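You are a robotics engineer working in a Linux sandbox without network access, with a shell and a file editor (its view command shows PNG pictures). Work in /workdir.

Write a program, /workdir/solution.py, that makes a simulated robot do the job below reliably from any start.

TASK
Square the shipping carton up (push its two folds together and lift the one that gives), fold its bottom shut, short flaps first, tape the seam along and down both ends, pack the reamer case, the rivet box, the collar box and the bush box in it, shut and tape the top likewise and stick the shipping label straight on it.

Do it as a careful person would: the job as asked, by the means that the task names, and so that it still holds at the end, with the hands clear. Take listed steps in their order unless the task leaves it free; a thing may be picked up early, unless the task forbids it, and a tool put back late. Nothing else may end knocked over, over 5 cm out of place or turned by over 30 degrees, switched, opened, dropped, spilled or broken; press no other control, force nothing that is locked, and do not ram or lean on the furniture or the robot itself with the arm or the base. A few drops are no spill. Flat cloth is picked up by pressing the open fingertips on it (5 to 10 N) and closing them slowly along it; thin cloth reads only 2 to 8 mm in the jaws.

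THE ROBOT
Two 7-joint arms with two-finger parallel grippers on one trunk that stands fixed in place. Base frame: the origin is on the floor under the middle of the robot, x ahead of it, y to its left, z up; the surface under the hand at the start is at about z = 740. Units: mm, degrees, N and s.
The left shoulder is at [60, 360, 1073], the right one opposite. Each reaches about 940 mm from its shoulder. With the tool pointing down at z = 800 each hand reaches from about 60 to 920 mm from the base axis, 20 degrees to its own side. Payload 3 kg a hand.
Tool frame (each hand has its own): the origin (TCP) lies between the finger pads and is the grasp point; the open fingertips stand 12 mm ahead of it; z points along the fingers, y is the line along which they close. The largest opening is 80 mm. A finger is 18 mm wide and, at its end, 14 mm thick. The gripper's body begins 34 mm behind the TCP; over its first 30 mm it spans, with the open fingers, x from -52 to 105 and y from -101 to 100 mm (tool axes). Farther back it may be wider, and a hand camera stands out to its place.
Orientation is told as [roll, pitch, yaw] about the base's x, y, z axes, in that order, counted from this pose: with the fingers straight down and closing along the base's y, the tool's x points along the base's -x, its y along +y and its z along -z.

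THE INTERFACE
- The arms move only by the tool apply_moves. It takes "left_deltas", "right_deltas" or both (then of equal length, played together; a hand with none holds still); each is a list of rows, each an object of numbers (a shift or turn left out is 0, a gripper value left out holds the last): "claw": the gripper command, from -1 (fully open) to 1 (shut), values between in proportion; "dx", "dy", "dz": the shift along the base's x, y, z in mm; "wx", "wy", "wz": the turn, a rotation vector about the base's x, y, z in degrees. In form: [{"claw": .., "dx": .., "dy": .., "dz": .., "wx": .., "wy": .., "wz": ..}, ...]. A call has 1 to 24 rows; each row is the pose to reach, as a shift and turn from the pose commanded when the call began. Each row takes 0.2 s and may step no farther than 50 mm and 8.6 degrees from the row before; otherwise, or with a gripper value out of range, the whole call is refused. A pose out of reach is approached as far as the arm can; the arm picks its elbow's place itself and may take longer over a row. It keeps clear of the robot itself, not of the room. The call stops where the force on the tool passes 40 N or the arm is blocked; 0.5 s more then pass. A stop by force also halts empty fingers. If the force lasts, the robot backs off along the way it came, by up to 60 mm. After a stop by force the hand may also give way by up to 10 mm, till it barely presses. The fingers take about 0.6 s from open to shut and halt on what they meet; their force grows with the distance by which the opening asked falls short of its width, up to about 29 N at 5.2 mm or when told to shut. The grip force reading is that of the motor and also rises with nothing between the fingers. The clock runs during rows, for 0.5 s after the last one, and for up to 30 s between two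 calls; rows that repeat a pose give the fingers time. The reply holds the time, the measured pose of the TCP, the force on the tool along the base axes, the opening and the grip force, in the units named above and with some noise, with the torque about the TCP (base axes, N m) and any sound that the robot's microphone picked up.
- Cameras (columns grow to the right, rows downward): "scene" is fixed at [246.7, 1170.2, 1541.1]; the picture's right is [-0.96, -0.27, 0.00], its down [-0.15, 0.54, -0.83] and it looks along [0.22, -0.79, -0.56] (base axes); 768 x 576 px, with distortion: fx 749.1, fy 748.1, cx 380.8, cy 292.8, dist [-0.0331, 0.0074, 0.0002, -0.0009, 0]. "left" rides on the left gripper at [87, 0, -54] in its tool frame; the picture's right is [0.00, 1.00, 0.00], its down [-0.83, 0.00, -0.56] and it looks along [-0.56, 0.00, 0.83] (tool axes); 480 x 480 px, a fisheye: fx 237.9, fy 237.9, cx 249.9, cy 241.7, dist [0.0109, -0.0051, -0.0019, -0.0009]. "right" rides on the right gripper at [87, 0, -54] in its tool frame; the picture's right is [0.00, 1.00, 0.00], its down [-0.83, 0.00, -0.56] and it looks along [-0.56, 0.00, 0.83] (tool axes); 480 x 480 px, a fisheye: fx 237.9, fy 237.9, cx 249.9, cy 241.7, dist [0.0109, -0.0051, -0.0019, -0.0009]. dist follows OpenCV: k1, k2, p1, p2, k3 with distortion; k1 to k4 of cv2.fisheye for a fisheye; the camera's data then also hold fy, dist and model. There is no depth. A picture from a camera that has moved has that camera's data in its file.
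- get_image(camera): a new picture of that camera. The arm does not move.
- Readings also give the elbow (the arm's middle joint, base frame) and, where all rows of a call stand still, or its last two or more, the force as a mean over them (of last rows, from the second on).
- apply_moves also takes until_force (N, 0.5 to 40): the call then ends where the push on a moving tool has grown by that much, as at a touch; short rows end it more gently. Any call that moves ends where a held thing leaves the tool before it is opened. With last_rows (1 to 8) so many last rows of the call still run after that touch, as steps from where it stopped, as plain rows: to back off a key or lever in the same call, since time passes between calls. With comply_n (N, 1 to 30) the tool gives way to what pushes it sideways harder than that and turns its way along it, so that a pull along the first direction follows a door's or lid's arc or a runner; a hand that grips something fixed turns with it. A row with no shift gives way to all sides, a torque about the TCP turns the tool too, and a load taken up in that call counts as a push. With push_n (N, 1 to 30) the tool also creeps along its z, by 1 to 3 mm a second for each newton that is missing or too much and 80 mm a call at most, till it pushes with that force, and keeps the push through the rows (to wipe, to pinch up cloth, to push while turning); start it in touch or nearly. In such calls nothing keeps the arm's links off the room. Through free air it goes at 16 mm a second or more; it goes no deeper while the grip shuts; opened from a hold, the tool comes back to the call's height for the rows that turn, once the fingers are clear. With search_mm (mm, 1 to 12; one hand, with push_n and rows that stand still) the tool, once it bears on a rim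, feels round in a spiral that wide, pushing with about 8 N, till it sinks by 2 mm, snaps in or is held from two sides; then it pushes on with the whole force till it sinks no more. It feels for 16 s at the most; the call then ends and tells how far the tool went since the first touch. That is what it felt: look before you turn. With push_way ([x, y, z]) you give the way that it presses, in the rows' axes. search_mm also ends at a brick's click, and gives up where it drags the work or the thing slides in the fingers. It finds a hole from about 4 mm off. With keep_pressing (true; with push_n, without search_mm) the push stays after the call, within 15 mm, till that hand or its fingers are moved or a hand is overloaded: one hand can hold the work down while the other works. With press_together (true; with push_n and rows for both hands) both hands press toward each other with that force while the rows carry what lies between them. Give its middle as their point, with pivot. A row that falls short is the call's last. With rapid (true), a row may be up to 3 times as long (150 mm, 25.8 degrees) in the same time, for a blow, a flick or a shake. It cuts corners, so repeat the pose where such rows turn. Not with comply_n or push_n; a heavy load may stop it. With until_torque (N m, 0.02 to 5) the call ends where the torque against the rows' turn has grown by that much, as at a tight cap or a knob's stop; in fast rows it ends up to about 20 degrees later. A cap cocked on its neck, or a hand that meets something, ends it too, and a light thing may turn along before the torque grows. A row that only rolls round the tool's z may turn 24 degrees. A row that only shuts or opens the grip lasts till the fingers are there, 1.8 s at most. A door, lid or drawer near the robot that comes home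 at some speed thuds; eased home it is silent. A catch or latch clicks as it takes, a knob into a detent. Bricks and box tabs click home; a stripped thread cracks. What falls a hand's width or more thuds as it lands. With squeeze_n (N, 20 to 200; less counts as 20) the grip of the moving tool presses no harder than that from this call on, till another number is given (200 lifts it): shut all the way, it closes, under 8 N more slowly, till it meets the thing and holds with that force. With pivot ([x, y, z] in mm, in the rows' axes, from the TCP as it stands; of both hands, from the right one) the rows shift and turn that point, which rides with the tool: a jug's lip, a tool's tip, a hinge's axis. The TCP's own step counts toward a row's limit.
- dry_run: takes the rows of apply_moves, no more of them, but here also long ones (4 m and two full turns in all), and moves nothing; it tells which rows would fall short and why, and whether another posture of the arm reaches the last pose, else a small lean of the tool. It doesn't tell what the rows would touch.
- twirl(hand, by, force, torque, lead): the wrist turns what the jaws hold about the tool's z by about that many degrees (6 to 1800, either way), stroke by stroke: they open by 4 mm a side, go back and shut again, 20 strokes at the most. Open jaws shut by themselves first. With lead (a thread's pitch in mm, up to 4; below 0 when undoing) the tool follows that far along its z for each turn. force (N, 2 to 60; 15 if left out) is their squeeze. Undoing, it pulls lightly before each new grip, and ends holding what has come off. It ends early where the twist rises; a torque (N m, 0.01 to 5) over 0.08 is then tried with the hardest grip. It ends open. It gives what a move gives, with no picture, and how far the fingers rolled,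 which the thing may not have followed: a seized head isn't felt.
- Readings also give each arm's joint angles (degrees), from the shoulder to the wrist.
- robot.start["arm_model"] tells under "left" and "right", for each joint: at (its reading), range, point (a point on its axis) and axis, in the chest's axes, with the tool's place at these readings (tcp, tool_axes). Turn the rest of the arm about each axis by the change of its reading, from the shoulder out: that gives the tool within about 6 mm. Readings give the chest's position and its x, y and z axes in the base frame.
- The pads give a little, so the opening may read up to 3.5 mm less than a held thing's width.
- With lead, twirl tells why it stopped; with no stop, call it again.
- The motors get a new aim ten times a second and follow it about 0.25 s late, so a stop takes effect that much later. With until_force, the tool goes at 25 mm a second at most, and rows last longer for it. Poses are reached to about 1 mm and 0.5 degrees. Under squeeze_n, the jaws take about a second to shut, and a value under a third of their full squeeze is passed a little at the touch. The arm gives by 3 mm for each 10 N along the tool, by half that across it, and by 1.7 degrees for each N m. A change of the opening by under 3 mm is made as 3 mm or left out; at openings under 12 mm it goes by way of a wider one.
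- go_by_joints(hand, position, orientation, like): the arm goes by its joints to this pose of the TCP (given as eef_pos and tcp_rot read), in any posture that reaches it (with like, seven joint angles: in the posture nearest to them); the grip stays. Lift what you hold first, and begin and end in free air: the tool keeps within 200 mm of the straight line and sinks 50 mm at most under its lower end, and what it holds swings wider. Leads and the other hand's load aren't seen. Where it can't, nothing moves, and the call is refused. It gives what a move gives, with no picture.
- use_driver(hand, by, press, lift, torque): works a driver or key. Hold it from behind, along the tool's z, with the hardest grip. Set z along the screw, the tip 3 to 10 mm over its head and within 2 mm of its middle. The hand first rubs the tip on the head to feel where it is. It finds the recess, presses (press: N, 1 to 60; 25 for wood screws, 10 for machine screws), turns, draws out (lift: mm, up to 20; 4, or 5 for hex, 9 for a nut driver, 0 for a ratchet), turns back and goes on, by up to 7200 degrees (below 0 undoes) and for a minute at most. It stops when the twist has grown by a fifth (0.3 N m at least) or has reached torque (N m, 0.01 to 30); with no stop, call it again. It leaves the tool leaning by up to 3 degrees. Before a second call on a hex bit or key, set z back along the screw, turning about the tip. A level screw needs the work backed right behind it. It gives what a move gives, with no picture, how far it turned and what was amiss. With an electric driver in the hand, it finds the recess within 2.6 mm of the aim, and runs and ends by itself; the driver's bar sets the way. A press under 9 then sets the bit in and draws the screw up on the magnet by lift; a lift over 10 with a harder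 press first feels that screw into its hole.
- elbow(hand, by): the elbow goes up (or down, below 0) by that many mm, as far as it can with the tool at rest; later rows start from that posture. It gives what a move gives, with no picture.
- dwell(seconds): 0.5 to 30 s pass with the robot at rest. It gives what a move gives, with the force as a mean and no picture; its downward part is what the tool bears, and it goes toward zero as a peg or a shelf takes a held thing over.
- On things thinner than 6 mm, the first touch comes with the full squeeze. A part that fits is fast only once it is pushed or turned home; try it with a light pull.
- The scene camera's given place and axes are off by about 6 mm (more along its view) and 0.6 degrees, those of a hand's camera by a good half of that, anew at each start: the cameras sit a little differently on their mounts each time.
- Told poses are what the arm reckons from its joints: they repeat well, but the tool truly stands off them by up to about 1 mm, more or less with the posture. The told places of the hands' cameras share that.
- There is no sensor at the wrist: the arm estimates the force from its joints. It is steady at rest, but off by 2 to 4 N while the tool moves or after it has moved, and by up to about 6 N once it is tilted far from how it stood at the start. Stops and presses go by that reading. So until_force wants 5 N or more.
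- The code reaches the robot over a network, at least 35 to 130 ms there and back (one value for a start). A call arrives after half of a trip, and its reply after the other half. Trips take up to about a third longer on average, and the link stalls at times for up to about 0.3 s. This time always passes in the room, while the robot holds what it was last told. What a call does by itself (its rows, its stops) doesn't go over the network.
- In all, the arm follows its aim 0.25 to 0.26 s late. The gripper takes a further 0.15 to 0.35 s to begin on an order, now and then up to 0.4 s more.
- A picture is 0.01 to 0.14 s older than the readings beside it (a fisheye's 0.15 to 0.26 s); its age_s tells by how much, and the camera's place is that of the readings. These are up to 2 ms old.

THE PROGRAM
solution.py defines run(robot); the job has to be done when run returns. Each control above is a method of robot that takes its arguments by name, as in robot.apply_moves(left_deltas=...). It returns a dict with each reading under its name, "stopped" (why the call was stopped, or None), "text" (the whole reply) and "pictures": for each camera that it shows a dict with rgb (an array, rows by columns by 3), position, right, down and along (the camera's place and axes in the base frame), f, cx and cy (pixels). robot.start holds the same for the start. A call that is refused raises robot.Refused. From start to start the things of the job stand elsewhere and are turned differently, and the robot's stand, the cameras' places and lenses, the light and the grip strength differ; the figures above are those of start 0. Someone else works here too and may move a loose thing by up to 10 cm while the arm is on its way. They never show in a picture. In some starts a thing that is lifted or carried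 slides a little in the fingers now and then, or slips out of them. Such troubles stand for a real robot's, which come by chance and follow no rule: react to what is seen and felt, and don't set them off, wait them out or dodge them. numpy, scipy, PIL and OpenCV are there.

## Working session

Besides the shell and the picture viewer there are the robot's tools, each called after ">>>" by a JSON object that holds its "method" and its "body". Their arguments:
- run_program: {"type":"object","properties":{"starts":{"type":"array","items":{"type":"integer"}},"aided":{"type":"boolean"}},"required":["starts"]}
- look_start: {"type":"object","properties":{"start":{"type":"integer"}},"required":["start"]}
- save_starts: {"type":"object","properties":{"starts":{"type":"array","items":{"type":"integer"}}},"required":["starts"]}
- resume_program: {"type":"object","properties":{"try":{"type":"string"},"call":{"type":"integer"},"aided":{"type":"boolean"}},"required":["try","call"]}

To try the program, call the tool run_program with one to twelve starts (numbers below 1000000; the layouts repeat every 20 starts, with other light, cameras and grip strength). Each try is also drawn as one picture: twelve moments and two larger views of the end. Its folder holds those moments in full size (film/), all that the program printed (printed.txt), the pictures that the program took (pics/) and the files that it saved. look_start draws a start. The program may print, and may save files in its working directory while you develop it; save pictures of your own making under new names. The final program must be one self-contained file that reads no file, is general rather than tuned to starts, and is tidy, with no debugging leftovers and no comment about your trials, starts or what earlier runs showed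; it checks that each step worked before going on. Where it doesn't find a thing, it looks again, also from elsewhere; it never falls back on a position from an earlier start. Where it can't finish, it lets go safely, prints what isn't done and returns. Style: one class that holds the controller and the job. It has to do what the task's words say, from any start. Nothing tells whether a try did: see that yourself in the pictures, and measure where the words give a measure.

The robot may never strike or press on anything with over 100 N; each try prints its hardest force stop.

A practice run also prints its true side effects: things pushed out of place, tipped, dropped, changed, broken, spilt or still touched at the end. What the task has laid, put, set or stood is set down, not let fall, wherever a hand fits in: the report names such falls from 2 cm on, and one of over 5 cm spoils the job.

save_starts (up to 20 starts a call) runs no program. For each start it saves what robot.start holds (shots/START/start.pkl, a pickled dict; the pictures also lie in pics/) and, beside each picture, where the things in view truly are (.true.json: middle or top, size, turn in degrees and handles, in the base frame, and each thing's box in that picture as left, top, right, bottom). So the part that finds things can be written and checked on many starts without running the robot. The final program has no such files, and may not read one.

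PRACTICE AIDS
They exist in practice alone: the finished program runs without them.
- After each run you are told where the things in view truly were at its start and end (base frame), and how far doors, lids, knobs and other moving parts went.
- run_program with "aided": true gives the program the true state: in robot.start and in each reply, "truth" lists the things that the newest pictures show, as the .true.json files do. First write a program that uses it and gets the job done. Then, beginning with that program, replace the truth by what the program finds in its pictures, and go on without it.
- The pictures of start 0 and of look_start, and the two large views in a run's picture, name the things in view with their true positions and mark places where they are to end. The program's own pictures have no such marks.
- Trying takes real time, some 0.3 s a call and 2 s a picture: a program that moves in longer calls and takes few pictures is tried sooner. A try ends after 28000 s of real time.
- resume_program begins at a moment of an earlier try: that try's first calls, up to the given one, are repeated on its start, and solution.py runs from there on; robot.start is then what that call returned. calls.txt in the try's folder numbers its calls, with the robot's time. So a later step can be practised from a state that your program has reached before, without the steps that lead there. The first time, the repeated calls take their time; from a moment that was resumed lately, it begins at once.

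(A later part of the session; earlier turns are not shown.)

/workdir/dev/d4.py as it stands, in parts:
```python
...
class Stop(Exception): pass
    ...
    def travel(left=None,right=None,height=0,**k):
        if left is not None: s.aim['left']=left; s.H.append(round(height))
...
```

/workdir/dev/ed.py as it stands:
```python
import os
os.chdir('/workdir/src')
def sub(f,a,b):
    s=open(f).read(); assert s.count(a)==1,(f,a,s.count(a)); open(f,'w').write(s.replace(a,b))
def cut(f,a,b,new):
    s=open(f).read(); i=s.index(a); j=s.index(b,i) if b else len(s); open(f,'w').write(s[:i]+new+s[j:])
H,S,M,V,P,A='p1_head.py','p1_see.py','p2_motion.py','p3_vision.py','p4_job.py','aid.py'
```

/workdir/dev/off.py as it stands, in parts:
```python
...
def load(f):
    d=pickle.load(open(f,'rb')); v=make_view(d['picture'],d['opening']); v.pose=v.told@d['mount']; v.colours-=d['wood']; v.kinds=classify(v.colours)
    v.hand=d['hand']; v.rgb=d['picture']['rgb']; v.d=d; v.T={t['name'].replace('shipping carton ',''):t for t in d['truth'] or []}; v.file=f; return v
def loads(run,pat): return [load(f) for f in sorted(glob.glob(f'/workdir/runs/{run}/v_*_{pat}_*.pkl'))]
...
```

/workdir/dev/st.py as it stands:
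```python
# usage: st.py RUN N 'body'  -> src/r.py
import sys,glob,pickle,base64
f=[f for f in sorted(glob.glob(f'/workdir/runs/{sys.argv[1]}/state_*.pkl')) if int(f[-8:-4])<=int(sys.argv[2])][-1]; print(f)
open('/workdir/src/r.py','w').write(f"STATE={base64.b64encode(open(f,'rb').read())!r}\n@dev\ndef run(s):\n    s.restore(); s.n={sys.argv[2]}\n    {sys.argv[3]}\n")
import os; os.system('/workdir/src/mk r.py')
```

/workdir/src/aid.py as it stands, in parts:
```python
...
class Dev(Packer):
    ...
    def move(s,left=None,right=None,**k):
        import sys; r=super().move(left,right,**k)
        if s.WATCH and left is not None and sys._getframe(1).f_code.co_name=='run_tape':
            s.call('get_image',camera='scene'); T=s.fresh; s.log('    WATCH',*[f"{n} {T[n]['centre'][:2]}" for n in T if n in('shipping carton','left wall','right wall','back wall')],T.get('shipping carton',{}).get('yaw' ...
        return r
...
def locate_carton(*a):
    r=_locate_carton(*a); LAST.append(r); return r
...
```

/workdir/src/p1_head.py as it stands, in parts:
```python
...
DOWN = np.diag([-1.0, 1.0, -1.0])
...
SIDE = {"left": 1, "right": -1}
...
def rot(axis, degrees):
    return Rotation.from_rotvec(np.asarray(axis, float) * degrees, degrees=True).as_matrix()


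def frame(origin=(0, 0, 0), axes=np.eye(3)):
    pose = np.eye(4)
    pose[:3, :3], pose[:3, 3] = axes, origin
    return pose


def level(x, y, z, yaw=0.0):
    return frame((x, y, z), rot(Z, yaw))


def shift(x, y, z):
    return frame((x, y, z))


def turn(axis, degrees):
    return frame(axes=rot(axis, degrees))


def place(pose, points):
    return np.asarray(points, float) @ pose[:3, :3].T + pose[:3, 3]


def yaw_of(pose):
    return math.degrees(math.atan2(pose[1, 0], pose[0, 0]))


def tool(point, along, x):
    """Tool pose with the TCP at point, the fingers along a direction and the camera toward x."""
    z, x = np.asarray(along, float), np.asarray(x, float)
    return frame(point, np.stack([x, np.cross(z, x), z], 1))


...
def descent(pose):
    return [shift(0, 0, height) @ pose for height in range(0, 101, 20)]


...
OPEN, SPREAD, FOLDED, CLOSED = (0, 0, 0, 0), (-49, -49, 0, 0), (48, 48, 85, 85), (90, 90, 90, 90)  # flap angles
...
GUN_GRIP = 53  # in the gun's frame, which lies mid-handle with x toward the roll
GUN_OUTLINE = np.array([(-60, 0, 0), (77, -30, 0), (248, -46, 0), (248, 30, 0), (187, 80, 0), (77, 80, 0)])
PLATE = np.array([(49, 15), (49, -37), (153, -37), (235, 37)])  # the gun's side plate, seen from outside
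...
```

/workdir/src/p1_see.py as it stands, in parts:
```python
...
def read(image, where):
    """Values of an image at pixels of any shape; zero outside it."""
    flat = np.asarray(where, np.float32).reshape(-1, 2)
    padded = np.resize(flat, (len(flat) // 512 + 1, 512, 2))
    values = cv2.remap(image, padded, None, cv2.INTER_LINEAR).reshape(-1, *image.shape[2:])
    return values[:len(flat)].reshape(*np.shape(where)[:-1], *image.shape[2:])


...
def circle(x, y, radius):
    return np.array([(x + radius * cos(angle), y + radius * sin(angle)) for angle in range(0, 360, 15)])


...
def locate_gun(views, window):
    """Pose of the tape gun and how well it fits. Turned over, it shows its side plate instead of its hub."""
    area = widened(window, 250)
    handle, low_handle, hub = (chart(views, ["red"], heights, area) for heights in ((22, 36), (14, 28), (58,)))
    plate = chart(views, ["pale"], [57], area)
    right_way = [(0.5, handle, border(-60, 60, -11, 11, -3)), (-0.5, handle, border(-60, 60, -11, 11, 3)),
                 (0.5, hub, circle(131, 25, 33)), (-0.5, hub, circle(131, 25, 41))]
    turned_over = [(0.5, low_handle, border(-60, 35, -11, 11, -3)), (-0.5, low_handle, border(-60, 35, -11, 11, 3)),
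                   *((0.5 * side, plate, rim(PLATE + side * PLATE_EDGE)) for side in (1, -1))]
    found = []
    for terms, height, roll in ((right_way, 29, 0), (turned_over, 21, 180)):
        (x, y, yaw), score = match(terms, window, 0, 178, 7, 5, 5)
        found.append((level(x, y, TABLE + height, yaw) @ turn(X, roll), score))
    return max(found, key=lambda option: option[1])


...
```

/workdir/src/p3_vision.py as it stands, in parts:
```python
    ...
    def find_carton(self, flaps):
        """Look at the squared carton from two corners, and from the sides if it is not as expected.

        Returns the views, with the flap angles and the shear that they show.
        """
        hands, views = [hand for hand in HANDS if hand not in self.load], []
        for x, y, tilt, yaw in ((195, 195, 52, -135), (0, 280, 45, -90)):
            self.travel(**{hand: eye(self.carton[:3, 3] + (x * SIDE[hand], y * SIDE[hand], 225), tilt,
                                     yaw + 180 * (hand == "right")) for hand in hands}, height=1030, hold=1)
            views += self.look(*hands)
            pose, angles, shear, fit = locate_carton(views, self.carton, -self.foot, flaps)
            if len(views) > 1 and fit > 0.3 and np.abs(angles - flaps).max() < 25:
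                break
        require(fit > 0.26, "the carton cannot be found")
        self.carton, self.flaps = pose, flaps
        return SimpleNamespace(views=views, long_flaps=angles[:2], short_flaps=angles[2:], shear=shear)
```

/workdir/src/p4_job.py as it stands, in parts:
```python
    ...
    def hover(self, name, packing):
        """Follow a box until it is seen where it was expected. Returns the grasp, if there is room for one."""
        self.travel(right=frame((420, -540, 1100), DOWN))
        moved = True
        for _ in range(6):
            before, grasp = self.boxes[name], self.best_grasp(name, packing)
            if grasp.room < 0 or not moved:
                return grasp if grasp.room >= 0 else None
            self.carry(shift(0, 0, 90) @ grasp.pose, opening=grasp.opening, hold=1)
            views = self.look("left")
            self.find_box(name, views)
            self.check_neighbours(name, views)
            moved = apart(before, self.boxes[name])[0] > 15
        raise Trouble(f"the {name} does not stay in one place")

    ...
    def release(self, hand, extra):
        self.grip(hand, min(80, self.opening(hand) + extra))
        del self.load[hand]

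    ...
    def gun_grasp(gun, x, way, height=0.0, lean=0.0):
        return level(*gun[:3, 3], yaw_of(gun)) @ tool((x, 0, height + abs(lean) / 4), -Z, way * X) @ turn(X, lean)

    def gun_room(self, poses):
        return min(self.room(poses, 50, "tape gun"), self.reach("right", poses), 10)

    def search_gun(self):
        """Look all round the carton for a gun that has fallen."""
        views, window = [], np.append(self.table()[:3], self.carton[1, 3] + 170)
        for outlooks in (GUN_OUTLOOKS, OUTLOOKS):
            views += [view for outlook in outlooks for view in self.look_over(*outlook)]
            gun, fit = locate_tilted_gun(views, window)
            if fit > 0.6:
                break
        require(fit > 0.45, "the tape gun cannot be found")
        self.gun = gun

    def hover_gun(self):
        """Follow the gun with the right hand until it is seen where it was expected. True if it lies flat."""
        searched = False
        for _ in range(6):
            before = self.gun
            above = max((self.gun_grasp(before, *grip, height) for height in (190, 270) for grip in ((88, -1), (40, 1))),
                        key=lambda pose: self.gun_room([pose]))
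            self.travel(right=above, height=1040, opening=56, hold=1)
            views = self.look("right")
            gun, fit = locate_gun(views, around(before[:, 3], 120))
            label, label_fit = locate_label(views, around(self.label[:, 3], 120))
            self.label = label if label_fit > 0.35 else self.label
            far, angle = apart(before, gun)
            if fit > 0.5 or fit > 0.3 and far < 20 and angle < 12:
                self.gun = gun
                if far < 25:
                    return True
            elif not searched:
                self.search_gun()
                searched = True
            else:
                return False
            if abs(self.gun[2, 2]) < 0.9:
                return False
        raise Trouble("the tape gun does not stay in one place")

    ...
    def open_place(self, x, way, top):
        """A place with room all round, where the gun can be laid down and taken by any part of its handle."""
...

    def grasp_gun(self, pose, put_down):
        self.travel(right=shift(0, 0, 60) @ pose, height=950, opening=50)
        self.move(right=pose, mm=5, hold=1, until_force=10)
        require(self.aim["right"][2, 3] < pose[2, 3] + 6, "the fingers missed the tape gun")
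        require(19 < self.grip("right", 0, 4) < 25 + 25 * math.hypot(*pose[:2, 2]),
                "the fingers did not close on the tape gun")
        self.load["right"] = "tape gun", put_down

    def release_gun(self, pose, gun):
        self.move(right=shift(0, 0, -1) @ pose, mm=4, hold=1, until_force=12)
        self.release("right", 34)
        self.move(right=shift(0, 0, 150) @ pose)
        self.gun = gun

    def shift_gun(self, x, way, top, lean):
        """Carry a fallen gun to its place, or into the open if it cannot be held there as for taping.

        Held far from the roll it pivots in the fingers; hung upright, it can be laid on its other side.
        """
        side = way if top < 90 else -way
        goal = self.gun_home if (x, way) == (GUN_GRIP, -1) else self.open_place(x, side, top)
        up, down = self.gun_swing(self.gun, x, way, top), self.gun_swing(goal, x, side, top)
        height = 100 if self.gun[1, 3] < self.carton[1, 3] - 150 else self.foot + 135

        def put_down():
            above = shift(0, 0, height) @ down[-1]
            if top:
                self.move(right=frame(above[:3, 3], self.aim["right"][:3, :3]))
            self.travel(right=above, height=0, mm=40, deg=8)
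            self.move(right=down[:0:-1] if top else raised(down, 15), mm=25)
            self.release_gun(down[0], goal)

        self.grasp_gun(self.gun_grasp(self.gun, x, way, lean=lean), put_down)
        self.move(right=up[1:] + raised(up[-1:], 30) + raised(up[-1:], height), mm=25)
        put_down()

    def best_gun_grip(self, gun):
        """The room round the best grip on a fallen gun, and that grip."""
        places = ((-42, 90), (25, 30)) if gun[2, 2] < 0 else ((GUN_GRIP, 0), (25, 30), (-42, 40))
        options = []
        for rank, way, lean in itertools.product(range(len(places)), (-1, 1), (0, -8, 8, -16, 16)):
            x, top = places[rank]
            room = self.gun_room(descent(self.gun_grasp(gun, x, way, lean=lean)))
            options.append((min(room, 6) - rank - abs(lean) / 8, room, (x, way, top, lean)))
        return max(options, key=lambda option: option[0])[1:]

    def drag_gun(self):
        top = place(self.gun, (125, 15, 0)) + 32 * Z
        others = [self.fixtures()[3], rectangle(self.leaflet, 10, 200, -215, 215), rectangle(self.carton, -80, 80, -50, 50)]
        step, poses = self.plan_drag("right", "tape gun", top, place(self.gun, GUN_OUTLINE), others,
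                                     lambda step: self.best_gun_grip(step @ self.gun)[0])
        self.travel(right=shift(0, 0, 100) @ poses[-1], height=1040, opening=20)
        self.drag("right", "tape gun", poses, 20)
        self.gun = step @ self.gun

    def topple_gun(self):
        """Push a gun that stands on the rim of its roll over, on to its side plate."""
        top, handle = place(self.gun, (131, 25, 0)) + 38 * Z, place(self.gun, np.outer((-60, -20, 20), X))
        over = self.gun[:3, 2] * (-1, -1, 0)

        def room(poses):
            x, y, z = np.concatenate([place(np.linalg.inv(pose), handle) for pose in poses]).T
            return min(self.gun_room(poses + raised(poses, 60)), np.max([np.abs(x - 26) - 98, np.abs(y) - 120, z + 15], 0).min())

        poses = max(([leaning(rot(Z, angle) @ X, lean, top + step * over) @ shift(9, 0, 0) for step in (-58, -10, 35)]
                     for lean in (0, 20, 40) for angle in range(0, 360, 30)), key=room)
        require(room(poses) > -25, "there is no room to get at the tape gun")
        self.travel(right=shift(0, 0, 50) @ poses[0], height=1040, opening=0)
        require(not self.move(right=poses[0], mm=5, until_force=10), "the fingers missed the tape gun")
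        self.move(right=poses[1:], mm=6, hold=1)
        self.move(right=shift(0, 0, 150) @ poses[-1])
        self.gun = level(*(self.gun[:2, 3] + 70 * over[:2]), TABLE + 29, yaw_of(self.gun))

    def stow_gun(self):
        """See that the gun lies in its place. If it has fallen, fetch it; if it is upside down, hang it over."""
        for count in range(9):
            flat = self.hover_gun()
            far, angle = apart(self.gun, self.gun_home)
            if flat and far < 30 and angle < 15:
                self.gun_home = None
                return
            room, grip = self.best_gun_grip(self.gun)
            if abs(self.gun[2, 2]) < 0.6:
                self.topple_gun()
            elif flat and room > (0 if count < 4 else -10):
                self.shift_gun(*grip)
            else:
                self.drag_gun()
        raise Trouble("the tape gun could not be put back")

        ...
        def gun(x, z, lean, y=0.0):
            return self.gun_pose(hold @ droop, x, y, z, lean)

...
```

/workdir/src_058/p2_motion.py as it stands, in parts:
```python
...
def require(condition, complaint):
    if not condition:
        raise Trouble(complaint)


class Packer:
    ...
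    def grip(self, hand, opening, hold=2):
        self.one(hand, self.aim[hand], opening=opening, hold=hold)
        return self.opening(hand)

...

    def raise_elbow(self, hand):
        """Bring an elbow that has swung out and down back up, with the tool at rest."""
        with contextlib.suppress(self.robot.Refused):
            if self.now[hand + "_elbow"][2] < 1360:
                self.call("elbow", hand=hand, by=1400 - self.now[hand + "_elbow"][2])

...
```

>>> {"method": "resume_program", "body": {"try": "064_start23", "call": 168, "aided": true}}

```text
start 23: the program ran to its end; ended at 483 s after 66 calls; force stops 0; side effects: none; picture: runs/068_start23/film.png
truly, at the start (base frame, mm): shipping carton middle [402.0, 20.0, 742.0], turned -90.0 degrees; reamer case middle [592.0, 120.0, 752.0], turned 67.0 degrees; shipping carton inside top [357.0, 20.0, 818.0], turned -90.0 degrees; rivet box middle [389.0, 286.0, 758.0], turned -100.0 degrees; collar box middle [243.0, 345.0, 758.0], turned -82.0 degrees; bush box middle [592.0, 274.0, 757.0], turned 96.0 degrees; shipping label middle [627.0, -335.0, 815.0], turned -90.0 degrees; shipping carton back top flap middle [491.0, -130.0, 751.0], turned to 0.0 degrees (shut 90.0, open 0.0); shipping carton back wall middle [402.0, -130.0, 751.0], turned to 178.0 degrees (shut 90.0, open 0.0); shipping carton front top flap middle [491.0, 20.0, 742.0], turned to 0.0 degrees (shut 90.0, open 0.0); shipping carton left top flap middle [487.0, 50.0, 748.0], turned to 0.0 degrees (shut 90.0, open 0.0); shipping carton back bottom flap middle [313.0, -130.0, 751.0], turned to 0.0 degrees (shut 90.0, open 0.0); shipping carton left wall middle [402.0, 50.0, 748.0], turned to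 2.0 degrees (shut 90.0, open 0.0); label feeder middle [653.0, -335.0, 777.0], turned -90.0 degrees; leaflet middle [781.0, 15.0, 873.0], turned -90.0 degrees; shipping carton front bottom flap middle [313.0, 20.0, 742.0], turned to 0.0 degrees (shut 90.0, open 0.0)
truly, at the end (base frame, mm): shipping carton middle [527.0, 123.0, 866.0], turned -180.0 degrees; reamer case middle [444.0, 461.0, 752.0], turned -180.0 degrees; shipping carton inside top [527.0, 47.0, 911.0], turned -180.0 degrees; rivet box middle [389.0, 286.0, 758.0], turned -100.0 degrees; collar box middle [697.0, 465.0, 758.0], turned 180.0 degrees; bush box middle [578.0, 461.0, 757.0], turned 180.0 degrees; shipping label middle [627.0, -335.0, 815.0], turned -90.0 degrees; shipping carton back bottom flap middle [521.0, -1.0, 942.0], turned to 50.2 degrees (shut 90.0, open 0.0); shipping carton front bottom flap middle [527.0, 93.0, 941.0], turned to 51.7 degrees (shut 90.0, open 0.0); shipping carton right bottom flap middle [455.0, 45.0, 914.0], turned to 88.7 degrees (shut 90.0, open 0.0); shipping carton left bottom flap middle [593.0, 48.0, 914.0], turned to 88.7 degrees (shut 90.0, open 0.0); shipping carton right wall middle [417.0, 46.0, 866.0], turned to 87.4 degrees (shut 90.0, open 0.0); shipping carton left wall middle [631.0, 47.0, 866.0], turned to 87.4 degrees (shut 90.0, open 0.0); shipping carton back wall middle [521.0, -30.0, 866.0], turned to 92.6 degrees (shut 90.0, open 0.0); shipping carton right top flap middle [417.0, 47.0, 782.0], turned to 0.1 degrees (shut 90.0, open 0.0); shipping carton left top flap middle [630.0, 47.0, 782.0], turned to 1.4 degrees (shut 90.0, open 0.0)
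truly, parts that move: shipping carton back top flap turns from 90 (shut) to 0 (open) degrees: 0 at the start, 0 to 0.6 on the way, 0 at the end; shipping carton back wall turns from 90 (shut) to 0 (open) degrees: 178 at the start, 92.2 to 178 on the way, 92.6 at the end; shipping carton front top flap turns from 90 (shut) to 0 (open) degrees: 0 at the start, 0 to 2 on the way, 1.4 at the end; shipping carton left top flap turns from 90 (shut) to 0 (open) degrees: 0 at the start, 0 to 1.5 on the way, 1.4 at the end; shipping carton back bottom flap turns from 90 (shut) to 0 (open) degrees: 0 at the start, 0 to 50.5 on the way, 50.2 at the end; shipping carton left wall turns from 90 (shut) to 0 (open) degrees: 2 at the start, 2 to 87.8 on the way, 87.4 at the end; shipping carton front bottom flap turns from 90 (shut) to 0 (open) degrees: 0 at the start, 0 to 52 on the way, 51.7 at the end; shipping carton right bottom flap turns from 90 (shut) to 0 (open) degrees: 88.6 at the start, 88.6 to 88.7 on the way, 88.7 at the end
```

```bash
cd /workdir; for r in 067 068; do echo == $r; ./lg ${r}_start23 200 | grep -vE "look_over|go_by|stand_by|find_carton|grasp_gun|release_gun|PIC" | head -40; done
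```

```text
== 067
 CARTON [393.9 65.4] yaw 9.4 moved 124 flaps [52 48 86 84] shear 0 fit 0.26; [578.9 80.6] yaw 3.8 moved 68 flaps [62 48 82 78] shear -3 fit 0.21; err [215.4 26.1] Bb=50 Bt=1 fbf=52 ftf=1 lbf=89 ltf=1 
EARLY the carton cannot be found
STEP stow_gun #128
#129 t=364.7 hover_gun R [407 -439 959] [0 0 2] F[0 1 2] o56 
 SEEN red tape gun [747.3 43.9 901.2] 171.9 fit ('SEARCH', [0.17, 1.18], [-0.07, -0.99, -0.08]) err [-7.7 2.9] -0.1 tilt 90
 SEEN red tape gun [747.3 43.9 901.2] 171.9 fit ([], False) err [-7.7 2.9] -0.1 tilt 90
MISHAP there is no room to get at the tape gun
#143 t=380.3 let_go L [534 230 1120] [0 19 0] F[-1 0 -1] o80 R [535 -230 1120] [0 19 0] F[1 -1 -1] o80 
#144 t=381.5 let_go L [534 230 1120] [0 19 0] F[-1 0 -1] o80 
#145 t=382.4 let_go L [534 230 1120] [0 19 0] F[-1 0 -1] o80 
#146 t=383.6 let_go R [535 -230 1120] [0 19 0] F[1 0 -1] o80 
#147 t=384.4 let_go R [535 -230 1120] [0 19 0] F[1 0 -1] o80 
#148 t=387.1 let_go L [480 387 1061] [0 0 -50] F[-2 0 1] o80 
#150 t=390.9 let_go R [480 -293 1060] [0 0 50] F[0 0 1] o80 
 CARTON [413.3 67.6] yaw 8.2 moved 105 flaps [54 48 88 84] shear -8 fit 0.22; [576.5 85.1] yaw 6.5 moved 67 flaps [52 52 80 88] shear -2 fit 0.20; err [213. 30.6] Bb=50 Bt=1 fbf=52 ftf=1 lbf=89 ltf=1 
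MISHAP the carton cannot be found
#161 t=403.8 let_go L [518 237 1055] [0 -11 -90] F[0 2 1] o80 R [518 -132 1054] [0 -11 90] F[0 1 0] o80 
#162 t=405.0 let_go L [518 237 1055] [0 -11 -90] F[-1 2 1] o80 
#163 t=405.8 let_go L [518 237 1055] [0 -11 -90] F[-1 2 1] o80 
#164 t=407.1 let_go R [517 -132 1054] [0 -11 90] F[0 1 0] o80 
#165 t=407.9 let_go R [517 -132 1054] [0 -11 90] F[0 1 0] o80 
#166 t=410.2 let_go L [480 387 1060] [0 0 -50] F[0 -1 0] o80 
#168 t=413.4 let_go R [480 -293 1060] [0 0 50] F[-1 0 1] o80 
 CARTON [395.2 67.4] yaw 9.2 moved 123 flaps [54 46 74 76] shear 1 fit 0.25; [576.5 80.4] yaw 4.1 moved 65 flaps [52 48 82 78] shear -5 fit 0.20; err [213. 25.9] Bb=50 Bt=1 fbf=52 ftf=1 lbf=89 ltf=1 l
MISHAP the carton cannot be found
#179 t=426.2 let_go L [518 237 1054] [0 -11 -90] F[0 2 0] o80 R [518 -132 1054] [0 -11 90] F[0 -1 2] o80 
#180 t=427.5 let_go L [518 237 1054] [0 -11 -90] F[-1 2 0] o80 
#181 t=428.3 let_go L [518 237 1054] [0 -11 -90] F[-1 2 0] o80 
#182 t=429.5 let_go R [518 -132 1054] [0 -11 90] F[0 -1 2] o80 
#183 t=430.4 let_go R [518 -132 1054] [0 -11 90] F[0 -1 2] o80 
#184 t=432.6 let_go L [480 387 1060] [0 0 -50] F[0 1 0] o80 
#186 t=435.7 let_go R [480 -294 1060] [0 0 50] F[1 1 0] o80 
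TROUBLE the carton cannot be found 
== 068
 CARTON [484. 78.2] yaw 2.1 moved 43 flaps [52 50 84 88] shear 2 fit 0.45; err [0. 2.7] Bb=50 Bt=-0 fbf=52 lbf=89 ltf=2 lw=87 rbf=89 rtf=0
STEP stow_gun #125
#126 t=359.8 hover_gun R [407 -438 959] [0 0 2] F[0 1 1] o56 
 SEEN red tape gun [650. 122.7 775.2] -100.9 fit ('SEARCH', [0.18, 1.6], [-0.05, -0.03, 1.0])
#137 t=377.5 hover_gun R [642 84 1045] [0 0 79] F[0 1 0] o56 
 SEEN red tape gun [643.6 120.1 769. ] -99.6 fit ([0.74], True) err [1.6 2.1] 0.4 tilt 0
#139 t=381.6 drag_gun R [613 -142 915] [-1 -32 80] F[1 -1 1] o20 
#140 t=384.0 drag R [636 -14 856] [0 -32 80] F[2 -1 1] o20 
#141 t=387.3 drag R [636 -14 813] [0 -32 80] F[1 -1 1] o20 stopped in row 13 (right hand): the force on the tool changed by as much as was asked; the commanded pose now lies on the row's line, as far 
#142 t=388.7 drag R [636 -14 813] [-1 -32 81] F[-4 -3 20] o19 
#143 t=392.0 drag R [615 -140 813] [-2 -32 81] F[2 3 19] o20 
#144 t=393.8 drag R [611 -144 957] [1 -32 79] F[1 -2 1] o20 
#145 t=396.0 hover_gun R [613 -50 1031] [1 0 80] F[0 0 1] o56 
 SEEN red tape gun [619.9 -7.1 769. ] -99.6 fit ([0.74], True) err [0.9 1.9] 0.4 tilt 0
#150 t=408.2 shift_gun R [609 -62 1021] [1 0 80] F[0 0 -4] o22g35 
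#151 t=411.3 put_down R [374 -298 1021] [1 0 119] F[1 0 -4] o22g35 
#152 t=414.8 put_down R [375 -299 776] [1 0 119] F[1 1 -4] o22g35 
#157 t=426.8 hover_gun R [392 -327 1031] [1 0 -52] F[0 1 1] o56 
#158 t=428.2 hover_gun R [393 -328 951] [1 0 -61] F[0 1 1] o56 
 SEEN red tape gun [348.5 -249.6 769. ] -60.1 fit ([0.73], True) err [-0.5 2.4] 0.9 tilt 0
#163 t=438.6 shift_gun R [373 -298 861] [0 0 -61] F[0 0 -4] o22g35 
#164 t=441.2 put_down R [369 -442 861] [0 0 1] F[0 1 -4] o22g35 
#165 t=443.4 put_down R [370 -442 775] [1 0 1] F[1 1 -3] o22g35 
#170 t=451.4 hover_gun R [405 -441 951] [1 0 1] F[0 0 1] o56 
 SEEN red tape gun [317.7 -442.7 769. ] 1.8 fit ([0.73], True) err [-1.3 0.3] 0.8 tilt 0
 CARTON [485.2 77.3] yaw 1.5 moved 1 flaps [52 52 88 88] shear 3 fit 0.46; err [1.2 1.8] Bb=50 Bt=-0 fbf=52 lbf=89 ltf=2 lw=87 rbf=89 rtf=0
#177 t=466.2 tip_over L [482 201 893] [0 -45 -88] F[0 0 0] o52 R [488 -46 894] [0 -45 91] F[2 -3 1] o52 
#178 t=467.7 tip_over L [483 181 893] [0 -45 -88] F[0 2 1] o52 R [488 -26 893] [0 -45 91] F[2 -4 1] o52 
#179 t=469.9 tip_over L [483 171 893] [0 -45 -88] F[-2 10 0] o52 R [489 -16 893] [0 -45 91] F[2 -12 1] o52 
#180 t=474.1 tip_over L [526 140 903] [0 -45 -90] F[-2 10 -2] o52 R [526 -47 903] [0 -45 90] F[3 -12 0] o52 
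#181 t=475.5 tip_over L [526 140 894] [0 -45 -90] F[0 11 0] o52 R [526 -47 894] [0 -45 90] F[2 -12 1] o52 
#182 t=477.1 tip_over L [525 170 893] [0 -45 -90] F[0 1 1] o52 R [525 -77 894] [0 -45 90] F[2 -2 0] o52 
#183 t=478.2 tip_over L [525 200 943] [0 -45 -90] F[-1 -1 1] o52 R [525 -107 944] [0 -45 90] F[2 -2 0] o52 
 CARTON [524.7 48.7] yaw -0.1 moved 2 flaps [52 52 86 90] shear 3 fit 0.44; err [0.7 2.2] Bb=50 fbf=52 lbf=89 ltf=1 lw=87 rbf=89 rtf=0
RECOVERED
```

```bash
cd /workdir/dev; python3 - <<'E'
from off import *
V=loads('067_start23','find_carton')[:4]; W=loads('067_start23','look_over')[:6]
c=V[0].d['carton']; print(c[:3,3])
for name,views in (('2',V[:2]),('4',V),('over',W[2:6]),('over2',W[4:6])):
  for x,y in ((0,0),(-150,0),(0,150),(-150,150)):
    t=time.time(); p,fl,sh,f=locate_carton(views,shift(x,y,0)@c,-126,FOLDED); print(name,x,y,p[:2,3],round(yaw_of(p)),fl,round(f,2),round(time.time()-t,1))
V=loads('066_start23','drop')[:4]
p,fl,sh,f=locate_carton(V,c,-126,FOLDED); print('066',p[:2,3],round(yaw_of(p)),fl,round(f,2))
E
```

```text
[517.64  52.16 866.  ]
2 0 0 [393.88  65.44] 9 [52. 48. 86. 84.] 0.26 1.6
2 -150 0 [361.28  57.4 ] 8 [52. 48. 86. 86.] 0.47 1.5
2 0 150 [393.04 100.8 ] -17 [60. 50. 78. 74.] 0.21 1.5
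2 -150 150 [362.08  68.56] -5 [52. 54. 84. 90.] 0.27 1.4
4 0 0 [578.92  80.56] 4 [62. 48. 82. 78.] 0.21 2.7
4 -150 0 [363.16  57.6 ] 8 [52. 48. 86. 86.] 0.46 2.7
4 0 150 [575.52  80.2 ] 4 [52. 48. 82. 92.] 0.19 2.5
4 -150 150 [365.8   73.24] -1 [64. 52. 84. 92.] 0.23 2.5
over 0 0 [502.44  77.24] 10 [52. 40. 92. 86.] 0.14 2.4
over -150 0 [363.68  55.76] 8 [54. 50. 86. 86.] 0.44 2.5
over 0 150 [527.64 253.12] 34 [40. 32. 80. 80.] 0.15 2.0
over -150 150 [370.24  81.12] -3 [64. 48. 82. 80.] 0.2 2.1
over2 0 0 [502.92  74.2 ] 8 [52. 40. 92. 84.] 0.17 1.3
over2 -150 0 [365.52  55.28] 7 [54. 40. 82. 88.] 0.45 1.4
over2 0 150 [580.4 106.4] 5 [42. 56. 92. 82.] 0.19 1.1
over2 -150 150 [370.6   93.76] 5 [68. 50. 10. 82.] 0.24 1.2
066 [490.64 119.68] 26 [54. 50. 84. 90.] 0.47
```

```bash
cd /workdir/dev; cat > e68.py <<'E'
from ed import *
sub(V,"""        require(fit > 0.26, "the carton cannot be found")
""","""        for x, y, yaw in itertools.product((0, -150), (120, -120), (-25, 25)):
            if fit < 0.33:
                guess = frame(self.carton[:3, 3] + (x, y, 0), rot(Z, yaw) @ self.carton[:3, :3])
                pose, angles, shear, fit = max((pose, angles, shear, fit), locate_carton(views, guess, -self.foot, flaps),
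                                               key=lambda found: found[3])
        require(fit > 0.27, "the carton cannot be found")
""")
E
python3 e68.py;  grep -h "CARTON" ../runs/05[1-8]*/log.txt | sed -E 's/.*fit ([0-9.]+);.*/\1/' | sort -n | awk '{a[NR]=$1} END{print NR,a[1],a[2],a[3],a[4],a[5],a[6],a[8],a[10],a[int(NR/2)],a[NR]}'; python3 st.py 058_start23 121 "s.recover()"
```

```text
255 0.19 0.23 0.29 0.30 0.31 0.31 0.31 0.31 0.42 0.55
/workdir/runs/058_start23/state_0121.pkl
```

>>> {"method": "resume_program", "body": {"try": "065_start23", "call": 168, "aided": true}}

```text
start 23: the program ran to its end; ended at 486 s after 80 calls; force stops 1, the hardest at 41 N; side effects: none; picture: runs/069_start23/film.png
truly, at the start (base frame, mm): shipping carton middle [402.0, 20.0, 742.0], turned -90.0 degrees; reamer case middle [592.0, 120.0, 752.0], turned 67.0 degrees; shipping carton inside top [357.0, 20.0, 818.0], turned -90.0 degrees; rivet box middle [389.0, 286.0, 758.0], turned -100.0 degrees; collar box middle [243.0, 345.0, 758.0], turned -82.0 degrees; bush box middle [592.0, 274.0, 757.0], turned 96.0 degrees; shipping label middle [627.0, -335.0, 815.0], turned -90.0 degrees; shipping carton back top flap middle [491.0, -130.0, 751.0], turned to 0.0 degrees (shut 90.0, open 0.0); shipping carton back wall middle [402.0, -130.0, 751.0], turned to 178.0 degrees (shut 90.0, open 0.0); shipping carton front top flap middle [491.0, 20.0, 742.0], turned to 0.0 degrees (shut 90.0, open 0.0); shipping carton left top flap middle [487.0, 50.0, 748.0], turned to 0.0 degrees (shut 90.0, open 0.0); shipping carton back bottom flap middle [313.0, -130.0, 751.0], turned to 0.0 degrees (shut 90.0, open 0.0); shipping carton left wall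 middle [402.0, 50.0, 748.0], turned to 2.0 degrees (shut 90.0, open 0.0); label feeder middle [653.0, -335.0, 777.0], turned -90.0 degrees; leaflet middle [781.0, 15.0, 873.0], turned -90.0 degrees; shipping carton front bottom flap middle [313.0, 20.0, 742.0], turned to 0.0 degrees (shut 90.0, open 0.0)
truly, at the end (base frame, mm): shipping carton middle [324.0, 192.0, 866.0], turned -151.0 degrees; reamer case middle [444.0, 461.0, 752.0], turned -180.0 degrees; shipping carton inside top [361.0, 125.0, 911.0], turned -151.0 degrees; rivet box middle [389.0, 286.0, 758.0], turned -100.0 degrees; collar box middle [697.0, 465.0, 758.0], turned 180.0 degrees; bush box middle [578.0, 461.0, 757.0], turned 180.0 degrees; shipping label middle [627.0, -335.0, 815.0], turned -90.0 degrees; shipping carton left bottom flap middle [418.0, 158.0, 914.0], turned to 88.6 degrees (shut 90.0, open 0.0); shipping carton front bottom flap middle [339.0, 166.0, 941.0], turned to 51.7 degrees (shut 90.0, open 0.0); shipping carton left wall middle [453.0, 175.0, 866.0], turned to 87.8 degrees (shut 90.0, open 0.0); label feeder middle [653.0, -335.0, 777.0], turned -90.0 degrees; shipping carton back bottom flap middle [379.0, 81.0, 941.0], turned to 50.5 degrees (shut 90.0, open 0.0); shipping carton left top flap middle [452.0, 174.0, 782.0], turned to 1.3 degrees (shut 90.0, open 0.0); shipping carton front top flap middle [325.0, 191.0, 778.0], turned to 1.4 degrees (shut 90.0, open 0.0); shipping carton right bottom flap middle [299.0, 89.0, 914.0], turned to 88.6 degrees (shut 90.0, open 0.0); shipping carton back wall middle [393.0, 55.0, 866.0], turned to 92.2 degrees (shut 90.0, open 0.0)
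truly, parts that move: shipping carton back top flap turns from 90 (shut) to 0 (open) degrees: 0 at the start, 0 to 0.6 on the way, 0.6 at the end; shipping carton back wall turns from 90 (shut) to 0 (open) degrees: 178 at the start, 92.2 to 178 on the way, 92.2 at the end; shipping carton front top flap turns from 90 (shut) to 0 (open) degrees: 0 at the start, 0 to 1.4 on the way, 1.4 at the end; shipping carton left top flap turns from 90 (shut) to 0 (open) degrees: 0 at the start, 0 to 1.3 on the way, 1.3 at the end; shipping carton back bottom flap turns from 90 (shut) to 0 (open) degrees: 0 at the start, 0 to 54.8 on the way, 50.5 at the end; shipping carton left wall turns from 90 (shut) to 0 (open) degrees: 2 at the start, 2 to 87.8 on the way, 87.8 at the end; shipping carton front bottom flap turns from 90 (shut) to 0 (open) degrees: 0 at the start, 0 to 51.7 on the way, 51.7 at the end; shipping carton left bottom flap turns from 90 (shut) to 0 (open) degrees: 88.6 at the start, 88.6 to 88.6 on the way, 88.6 at the end
Trouble: a pose is out of reach
Trouble: a pose is out of reach
Trouble: stopped in row 16 (left hand): the force on the tool passed its limit at 41 N (the readings are from after the stop) (hand on the other arm)
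```

```bash
cd /workdir; for r in 069; do echo == $r; ./lg ${r}_start23 170 | grep -vE "look_over|go_by|stand_by|find_carton|grasp_gun|release_gun|PIC|let_go|tip_over" | head -40; done
```

```text
== 069
 CARTON [393.2 65.7] yaw 9.6 moved 125 flaps [54 48 88 76] shear 2 fit 0.25; [579.2 81.1] yaw 3.9 moved 68 flaps [60 48 82 82] shear -3 fit 0.21; [436.9 112.5] yaw -45.7 
STEP stow_gun #128
#129 t=377.7 hover_gun R [407 -438 959] [0 0 2] F[0 0 0] o56 
 SEEN red tape gun [747.8 43.6 901.7] 171.9 fit ('SEARCH', [0.18, 1.14], [-0.08, -0.99, -0.07]) err [-7.2 2.6] -0.1 tilt 90
 SEEN red tape gun [747.8 43.6 901.7] 171.9 fit ([], False) err [-7.2 2.6] -0.1 tilt 90
#140 t=396.0 topple_gun R [654 4 896] [0 -40 -30] F[-1 2 2] o0g28 
#141 t=398.6 topple_gun R [654 4 846] [0 -40 -30] F[-1 2 3] o0g27 
#142 t=402.7 topple_gun R [661 96 846] [0 -40 -30] F[-2 0 5] o0g27 
#143 t=403.5 topple_gun R [662 96 868] [0 -40 -30] F[-1 3 -1] o0g28 right hand out of reach, approached as far as the arm can: row 1 (row 1: the arm would meet the other 
MISHAP a pose is out of reach
 CARTON [359.2 125. ] yaw 29.4 moved 67 flaps [54 52 84 88] shear 3 fit 0.45; err [0.7 1.5] Bb=50 fbf=52 lbf=89 ltf=1 lw=88 rbf=89 rtf=0
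#159 t=428.5 hover_gun R [661 56 1092] [0 0 172] F[1 1 1] o56 
 SEEN red tape gun [757.1 127.5 896.9] 173.0 fit ('SEARCH', [0.28, 1.53], [-0.03, -0.99, -0.12]) err [-0.9 -6.5] -4.0 tilt 90
 SEEN red tape gun [757.1 127.5 896.9] 173.0 fit ([], False) err [-0.9 -6.5] -4.0 tilt 90
#170 t=445.7 topple_gun R [664 85 1033] [0 -20 0] F[-1 1 2] o0g28 right hand out of reach, approached as far as the arm can: row 10 (row 10: the arm would meet the other 
MISHAP a pose is out of reach
 CARTON [359.4 125.6] yaw 29.4 moved 68 flaps [54 50 84 88] shear 3 fit 0.44; err [0.9 2.1] Bb=50 Bt=1 fbf=52 lbf=89 ltf=1 lw=88 rbf=89 rtf=0
#186 t=470.2 hover_gun R [596 107 1085] [-4 -2 155] F[-1 1 0] o56 stopped in row 16 (left hand): the force on the tool passed its limit at 41 N (the readings are from aft
MISHAP stopped in row 16 (left hand): the force on the tool passed its limit at 41 N (the readings are from after the stop) (hand on the other arm)
TROUBLE stopped in row 16 (left hand): the force on the tool passed its limit at 41 N (the readings are from after the stop) (hand on the other arm) 
```

```bash
cd /workdir/dev; cat > e69.py <<'E'
from ed import *
sub(V,"            if fit < 0.33:","            if fit < 0.3:")
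sub(M,"    def raise_elbow(self, hand):",'''    def park(self, hand):
        """Take a hand well out of the other one's way."""
        self.travel(**{hand: frame((420, 540 * SIDE[hand], 1100), DOWN)})

    def raise_elbow(self, hand):''')
s=open(P).read(); s=s.replace("self.travel(right=frame((420, -540, 1100), DOWN))",'self.park("right")'); open(P,'w').write(s)
sub(P,"""        self.gun = gun

    def hover_gun""","""        self.gun = gun
        self.park("left")

    def hover_gun""")
sub(P,"""            before = self.gun
            above =""","""            before = self.gun
            if before[1, 3] > self.spot[1] - 300:
                self.park("left")
            above =""")
cut(P,"    def grasp_gun(self","    def release_gun",'''    def grasp_gun(self, pose, put_down, width=22):
        self.travel(right=shift(0, 0, 60) @ pose, height=950, opening=min(80, width + 28))
        self.move(right=pose, mm=5, hold=1, until_force=10)
        require(self.aim["right"][2, 3] < pose[2, 3] + 6, "the fingers missed the tape gun")
        require(abs(self.grip("right", 0, 4) - width) < 0.14 * width + 25 * abs(pose[2, 1]),
                "the fingers did not close on the tape gun")
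        self.load["right"] = "tape gun", put_down

    def gun_lift(self):
        """How far a fallen gun must be lifted to clear all on its way."""
        return 100 if self.gun[1, 3] < self.carton[1, 3] - 150 else self.foot + 135

''')
sub(P,"        height = 100 if self.gun[1, 3] < self.carton[1, 3] - 150 else self.foot + 135\n","        height = self.gun_lift()\n")
cut(P,"    def best_gun_grip(self","    def drag_gun",'''    def tip_gun(self, pose, way):
        """Carry a gun that stands on the rim of its roll into the open, and tip it on to its side plate."""
        goal, height = self.open_place(GUN_ROLL[0], way, 0), self.gun_lift()
        down = goal @ shift(GUN_ROLL[0], 0, 30) @ turn(X, 45) @ tool((0, 0, 35), -Z, way * X)

        def put_down():
            self.travel(right=shift(0, 0, height + 30) @ down, height=0, mm=40, deg=8)
            self.move(right=shift(0, 0, 60) @ down, mm=25)
            self.move(right=shift(0, 0, -5) @ down, mm=5, until_force=7)
            self.release("right", 30)
            self.move(right=[self.aim["right"] @ shift(0, 0, -70), shift(0, 0, 170) @ down], mm=10)
            self.gun = goal

        self.grasp_gun(pose, put_down, 54)
        self.move(right=[pose @ shift(0, 0, -40), shift(0, 0, height) @ pose @ shift(0, 0, -40)], mm=25)
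        put_down()

    def best_gun_grip(self, gun):
        """The room round the best grip on a fallen gun, and the way to move it with that grip."""
        options = []
        if abs(gun[2, 2]) < 0.6:
            middle = level(*place(gun, GUN_ROLL), math.degrees(math.atan2(-gun[0, 2], gun[1, 2])))
            slope = np.clip(math.degrees(math.atan(-gun[2, 0] / (gun[:3, 0] @ middle[:3, 0]))), -40, 40)
            for way, pitch in itertools.product((-1, 1), (slope, slope - 15, slope + 15)):
                pose = middle @ turn(Y, pitch) @ tool((0, 0, 35), -Z, way * X)
                room = self.gun_room(descent(pose))
                options.append((min(room, 6) - abs(pitch) / 20, room, functools.partial(self.tip_gun, pose, way)))
        else:
            places = ((-42, 90), (25, 30)) if gun[2, 2] < 0 else ((GUN_GRIP, 0), (25, 30), (-42, 40))
            for (rank, (x, top)), way, lean in itertools.product(enumerate(places), (-1, 1), (0, -8, 8, -16, 16)):
                room = self.gun_room(descent(self.gun_grasp(gun, x, way, lean=lean)))
                options.append((min(room, 6) - rank - abs(lean) / 8, room,
                                functools.partial(self.shift_gun, x, way, top, lean)))
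        return max(options, key=lambda option: option[0])[1:]

''')
sub(P,"top = place(self.gun, (125, 15, 0)) + 32 * Z","top = place(self.gun, GUN_ROLL) + np.interp(abs(self.gun[2, 2]), (0.6, 1), (55, 32)) * Z")
cut(P,"    def topple_gun(self):","    def stow_gun","")
sub(P,"""            room, grip = self.best_gun_grip(self.gun)
            if abs(self.gun[2, 2]) < 0.6:
                self.topple_gun()
            elif flat and room > (0 if count < 4 else -10):
                self.shift_gun(*grip)
""","""            room, fetch = self.best_gun_grip(self.gun)
            if (flat or abs(self.gun[2, 2]) < 0.6) and room > (0 if count < 4 else -10):
                fetch()
""")
sub(H,"GUN_OUTLINE =","GUN_ROLL = (131, 25, 0)\nGUN_OUTLINE =")
s=open(S).read(); s=s.replace("circle(131, 25, ","circle(*GUN_ROLL[:2], "); open(S,'w').write(s)
E
python3 e69.py; python3 st.py 058_start23 121 "s.recover()"; grep -n "PIC right" ../runs/062_start23/log.txt | head -3;  grep -n "get_image" ../runs/062_start23/calls.txt | sed -n 60,70p
```

```text
/workdir/runs/058_start23/state_0121.pkl
12:#133 PIC right Bb=50.5 Bt=0.6 Bw=92.2 carton [521.0, 126.0, 866.0] yaw 179.0 tilt 90 fbf=52.0 ftf=2.0 lbf=88.6 rbf=88.6
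57:#177 PIC right Bb=50.2 Bt=0.6 Bw=92.1 carton [536.0, 163.0, 866.0] yaw 165.0 tilt 90 fbf=51.7 lbf=88.6 rbf=88.6 rw=87.9
161:#348 PIC right Bb=50.2 Bw=92.1 carton [536.0, 163.0, 866.0] yaw 165.0 tilt 90 fbf=51.7 ftf=1.7 lbf=88.6 rbf=88.6 rw=87.9
210:210 443.4 s get_image
211:211 443.6 s get_image
213:213 450.6 s get_image
214:214 450.8 s get_image
216:216 458.6 s get_image
217:217 458.7 s get_image
220:220 470.9 s get_image
222:222 476.3 s get_image
223:223 476.4 s get_image
225:225 484.7 s get_image
226:226 484.8 s get_image
```

>>> {"method": "resume_program", "body": {"try": "065_start23", "call": 168, "aided": true}}

```text
start 23: the program ran to its end; ended at 520 s after 88 calls; force stops 0; side effects: none; picture: runs/070_start23/film.png
truly, at the start (base frame, mm): shipping carton middle [402.0, 20.0, 742.0], turned -90.0 degrees; reamer case middle [592.0, 120.0, 752.0], turned 67.0 degrees; shipping carton inside top [357.0, 20.0, 818.0], turned -90.0 degrees; rivet box middle [389.0, 286.0, 758.0], turned -100.0 degrees; collar box middle [243.0, 345.0, 758.0], turned -82.0 degrees; bush box middle [592.0, 274.0, 757.0], turned 96.0 degrees; shipping label middle [627.0, -335.0, 815.0], turned -90.0 degrees; shipping carton back top flap middle [491.0, -130.0, 751.0], turned to 0.0 degrees (shut 90.0, open 0.0); shipping carton back wall middle [402.0, -130.0, 751.0], turned to 178.0 degrees (shut 90.0, open 0.0); shipping carton front top flap middle [491.0, 20.0, 742.0], turned to 0.0 degrees (shut 90.0, open 0.0); shipping carton left top flap middle [487.0, 50.0, 748.0], turned to 0.0 degrees (shut 90.0, open 0.0); shipping carton back bottom flap middle [313.0, -130.0, 751.0], turned to 0.0 degrees (shut 90.0, open 0.0);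 shipping carton left wall middle [402.0, 50.0, 748.0], turned to 2.0 degrees (shut 90.0, open 0.0); label feeder middle [653.0, -335.0, 777.0], turned -90.0 degrees; leaflet middle [781.0, 15.0, 873.0], turned -90.0 degrees; shipping carton front bottom flap middle [313.0, 20.0, 742.0], turned to 0.0 degrees (shut 90.0, open 0.0)
truly, at the end (base frame, mm): shipping carton middle [345.0, 131.0, 866.0], turned -172.0 degrees; reamer case middle [444.0, 461.0, 752.0], turned -180.0 degrees; shipping carton inside top [356.0, 56.0, 911.0], turned -172.0 degrees; rivet box middle [389.0, 286.0, 758.0], turned -100.0 degrees; collar box middle [697.0, 465.0, 758.0], turned 180.0 degrees; bush box middle [578.0, 461.0, 757.0], turned 180.0 degrees; shipping label middle [627.0, -335.0, 815.0], turned -90.0 degrees; shipping carton back bottom flap middle [358.0, 8.0, 941.0], turned to 50.4 degrees (shut 90.0, open 0.0); shipping carton front bottom flap middle [349.0, 102.0, 941.0], turned to 51.7 degrees (shut 90.0, open 0.0); shipping carton back wall middle [362.0, -21.0, 866.0], turned to 92.0 degrees (shut 90.0, open 0.0); shipping carton left bottom flap middle [421.0, 66.0, 914.0], turned to 88.5 degrees (shut 90.0, open 0.0); shipping carton right bottom flap middle [285.0, 44.0, 914.0], turned to 88.5 degrees (shut 90.0, open 0.0); shipping carton back top flap middle [362.0, -21.0, 778.0], turned to 1.0 degrees (shut 90.0, open 0.0); shipping carton left wall middle [459.0, 70.0, 866.0], turned to 88.0 degrees (shut 90.0, open 0.0); shipping carton front top flap middle [345.0, 131.0, 778.0], turned to 1.0 degrees (shut 90.0, open 0.0); shipping carton right wall middle [248.0, 40.0, 866.0], turned to 88.0 degrees (shut 90.0, open 0.0)
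truly, parts that move: shipping carton back top flap turns from 90 (shut) to 0 (open) degrees: 0 at the start, 0 to 3.6 on the way, 1 at the end; shipping carton back wall turns from 90 (shut) to 0 (open) degrees: 178 at the start, 92 to 178 on the way, 92 at the end; shipping carton front top flap turns from 90 (shut) to 0 (open) degrees: 0 at the start, 0 to 1.4 on the way, 1 at the end; shipping carton left top flap turns from 90 (shut) to 0 (open) degrees: 0 at the start, 0 to 1.3 on the way, 1.3 at the end; shipping carton back bottom flap turns from 90 (shut) to 0 (open) degrees: 0 at the start, 0 to 84.3 on the way, 50.4 at the end; shipping carton left wall turns from 90 (shut) to 0 (open) degrees: 2 at the start, 2 to 88 on the way, 88 at the end; shipping carton front bottom flap turns from 90 (shut) to 0 (open) degrees: 0 at the start, 0 to 51.7 on the way, 51.7 at the end; shipping carton left bottom flap turns from 90 (shut) to 0 (open) degrees: 88.6 at the start, 88.5 to 89.1 on the way, 88.5 at the end
Trouble: a pose is out of reach
```

>>> {"method": "resume_program", "body": {"try": "062_start23", "call": 226, "aided": true}}

```text
start 23: the program ran to its end; ended at 547 s after 35 calls; force stops 1, the hardest at 40 N; side effects: none; picture: runs/071_start23/film.png
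truly, at the start (base frame, mm): shipping carton middle [402.0, 20.0, 742.0], turned -90.0 degrees; reamer case middle [592.0, 120.0, 752.0], turned 67.0 degrees; shipping carton inside top [357.0, 20.0, 818.0], turned -90.0 degrees; rivet box middle [389.0, 286.0, 758.0], turned -100.0 degrees; collar box middle [243.0, 345.0, 758.0], turned -82.0 degrees; bush box middle [592.0, 274.0, 757.0], turned 96.0 degrees; shipping label middle [627.0, -335.0, 815.0], turned -90.0 degrees; shipping carton back top flap middle [491.0, -130.0, 751.0], turned to 0.0 degrees (shut 90.0, open 0.0); shipping carton back wall middle [402.0, -130.0, 751.0], turned to 178.0 degrees (shut 90.0, open 0.0); shipping carton front top flap middle [491.0, 20.0, 742.0], turned to 0.0 degrees (shut 90.0, open 0.0); shipping carton left top flap middle [487.0, 50.0, 748.0], turned to 0.0 degrees (shut 90.0, open 0.0); shipping carton back bottom flap middle [313.0, -130.0, 751.0], turned to 0.0 degrees (shut 90.0, open 0.0); shipping carton left wall middle [402.0, 50.0, 748.0], turned to 2.0 degrees (shut 90.0, open 0.0); label feeder middle [653.0, -335.0, 777.0], turned -90.0 degrees; leaflet middle [781.0, 15.0, 873.0], turned -90.0 degrees; shipping carton front bottom flap middle [313.0, 20.0, 742.0], turned to 0.0 degrees (shut 90.0, open 0.0)
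truly, at the end (base frame, mm): shipping carton middle [521.0, 126.0, 866.0], turned 179.0 degrees; reamer case middle [444.0, 461.0, 752.0], turned -180.0 degrees; shipping carton inside top [519.0, 50.0, 911.0], turned 179.0 degrees; rivet box middle [389.0, 286.0, 758.0], turned -100.0 degrees; collar box middle [697.0, 465.0, 758.0], turned 180.0 degrees; bush box middle [578.0, 461.0, 757.0], turned 180.0 degrees; shipping label middle [627.0, -335.0, 815.0], turned -90.0 degrees; shipping carton back bottom flap middle [512.0, 2.0, 941.0], turned to 50.5 degrees (shut 90.0, open 0.0); shipping carton front bottom flap middle [520.0, 96.0, 941.0], turned to 52.0 degrees (shut 90.0, open 0.0); shipping carton right bottom flap middle [447.0, 50.0, 914.0], turned to 88.6 degrees (shut 90.0, open 0.0); shipping carton left bottom flap middle [585.0, 49.0, 914.0], turned to 88.6 degrees (shut 90.0, open 0.0); shipping carton right wall middle [409.0, 52.0, 866.0], turned to 87.8 degrees (shut 90.0, open 0.0); shipping carton back wall middle [512.0, -27.0, 866.0], turned to 92.2 degrees (shut 90.0, open 0.0); shipping carton left wall middle [623.0, 47.0, 866.0], turned to 87.8 degrees (shut 90.0, open 0.0); shipping carton right top flap middle [409.0, 52.0, 782.0], turned to 0.1 degrees (shut 90.0, open 0.0); shipping carton left top flap middle [623.0, 47.0, 782.0], turned to 0.0 degrees (shut 90.0, open 0.0)
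truly, parts that move: shipping carton back top flap turns from 90 (shut) to 0 (open) degrees: 0 at the start, 0 to 0.6 on the way, 0.6 at the end; shipping carton back wall turns from 90 (shut) to 0 (open) degrees: 178 at the start, 92.2 to 178 on the way, 92.2 at the end; shipping carton front top flap turns from 90 (shut) to 0 (open) degrees: 0 at the start, 0 to 2 on the way, 2 at the end; shipping carton left top flap turns from 90 (shut) to 0 (open) degrees: 0 at the start, 0 to 0 on the way, 0 at the end; shipping carton back bottom flap turns from 90 (shut) to 0 (open) degrees: 0 at the start, 0 to 50.5 on the way, 50.5 at the end; shipping carton left wall turns from 90 (shut) to 0 (open) degrees: 2 at the start, 2 to 87.8 on the way, 87.8 at the end; shipping carton front bottom flap turns from 90 (shut) to 0 (open) degrees: 0 at the start, 0 to 52 on the way, 52 at the end; shipping carton right bottom flap turns from 90 (shut) to 0 (open) degrees: 88.6 at the start, 88.6 to 88.6 on the way, 88.6 at the end
```

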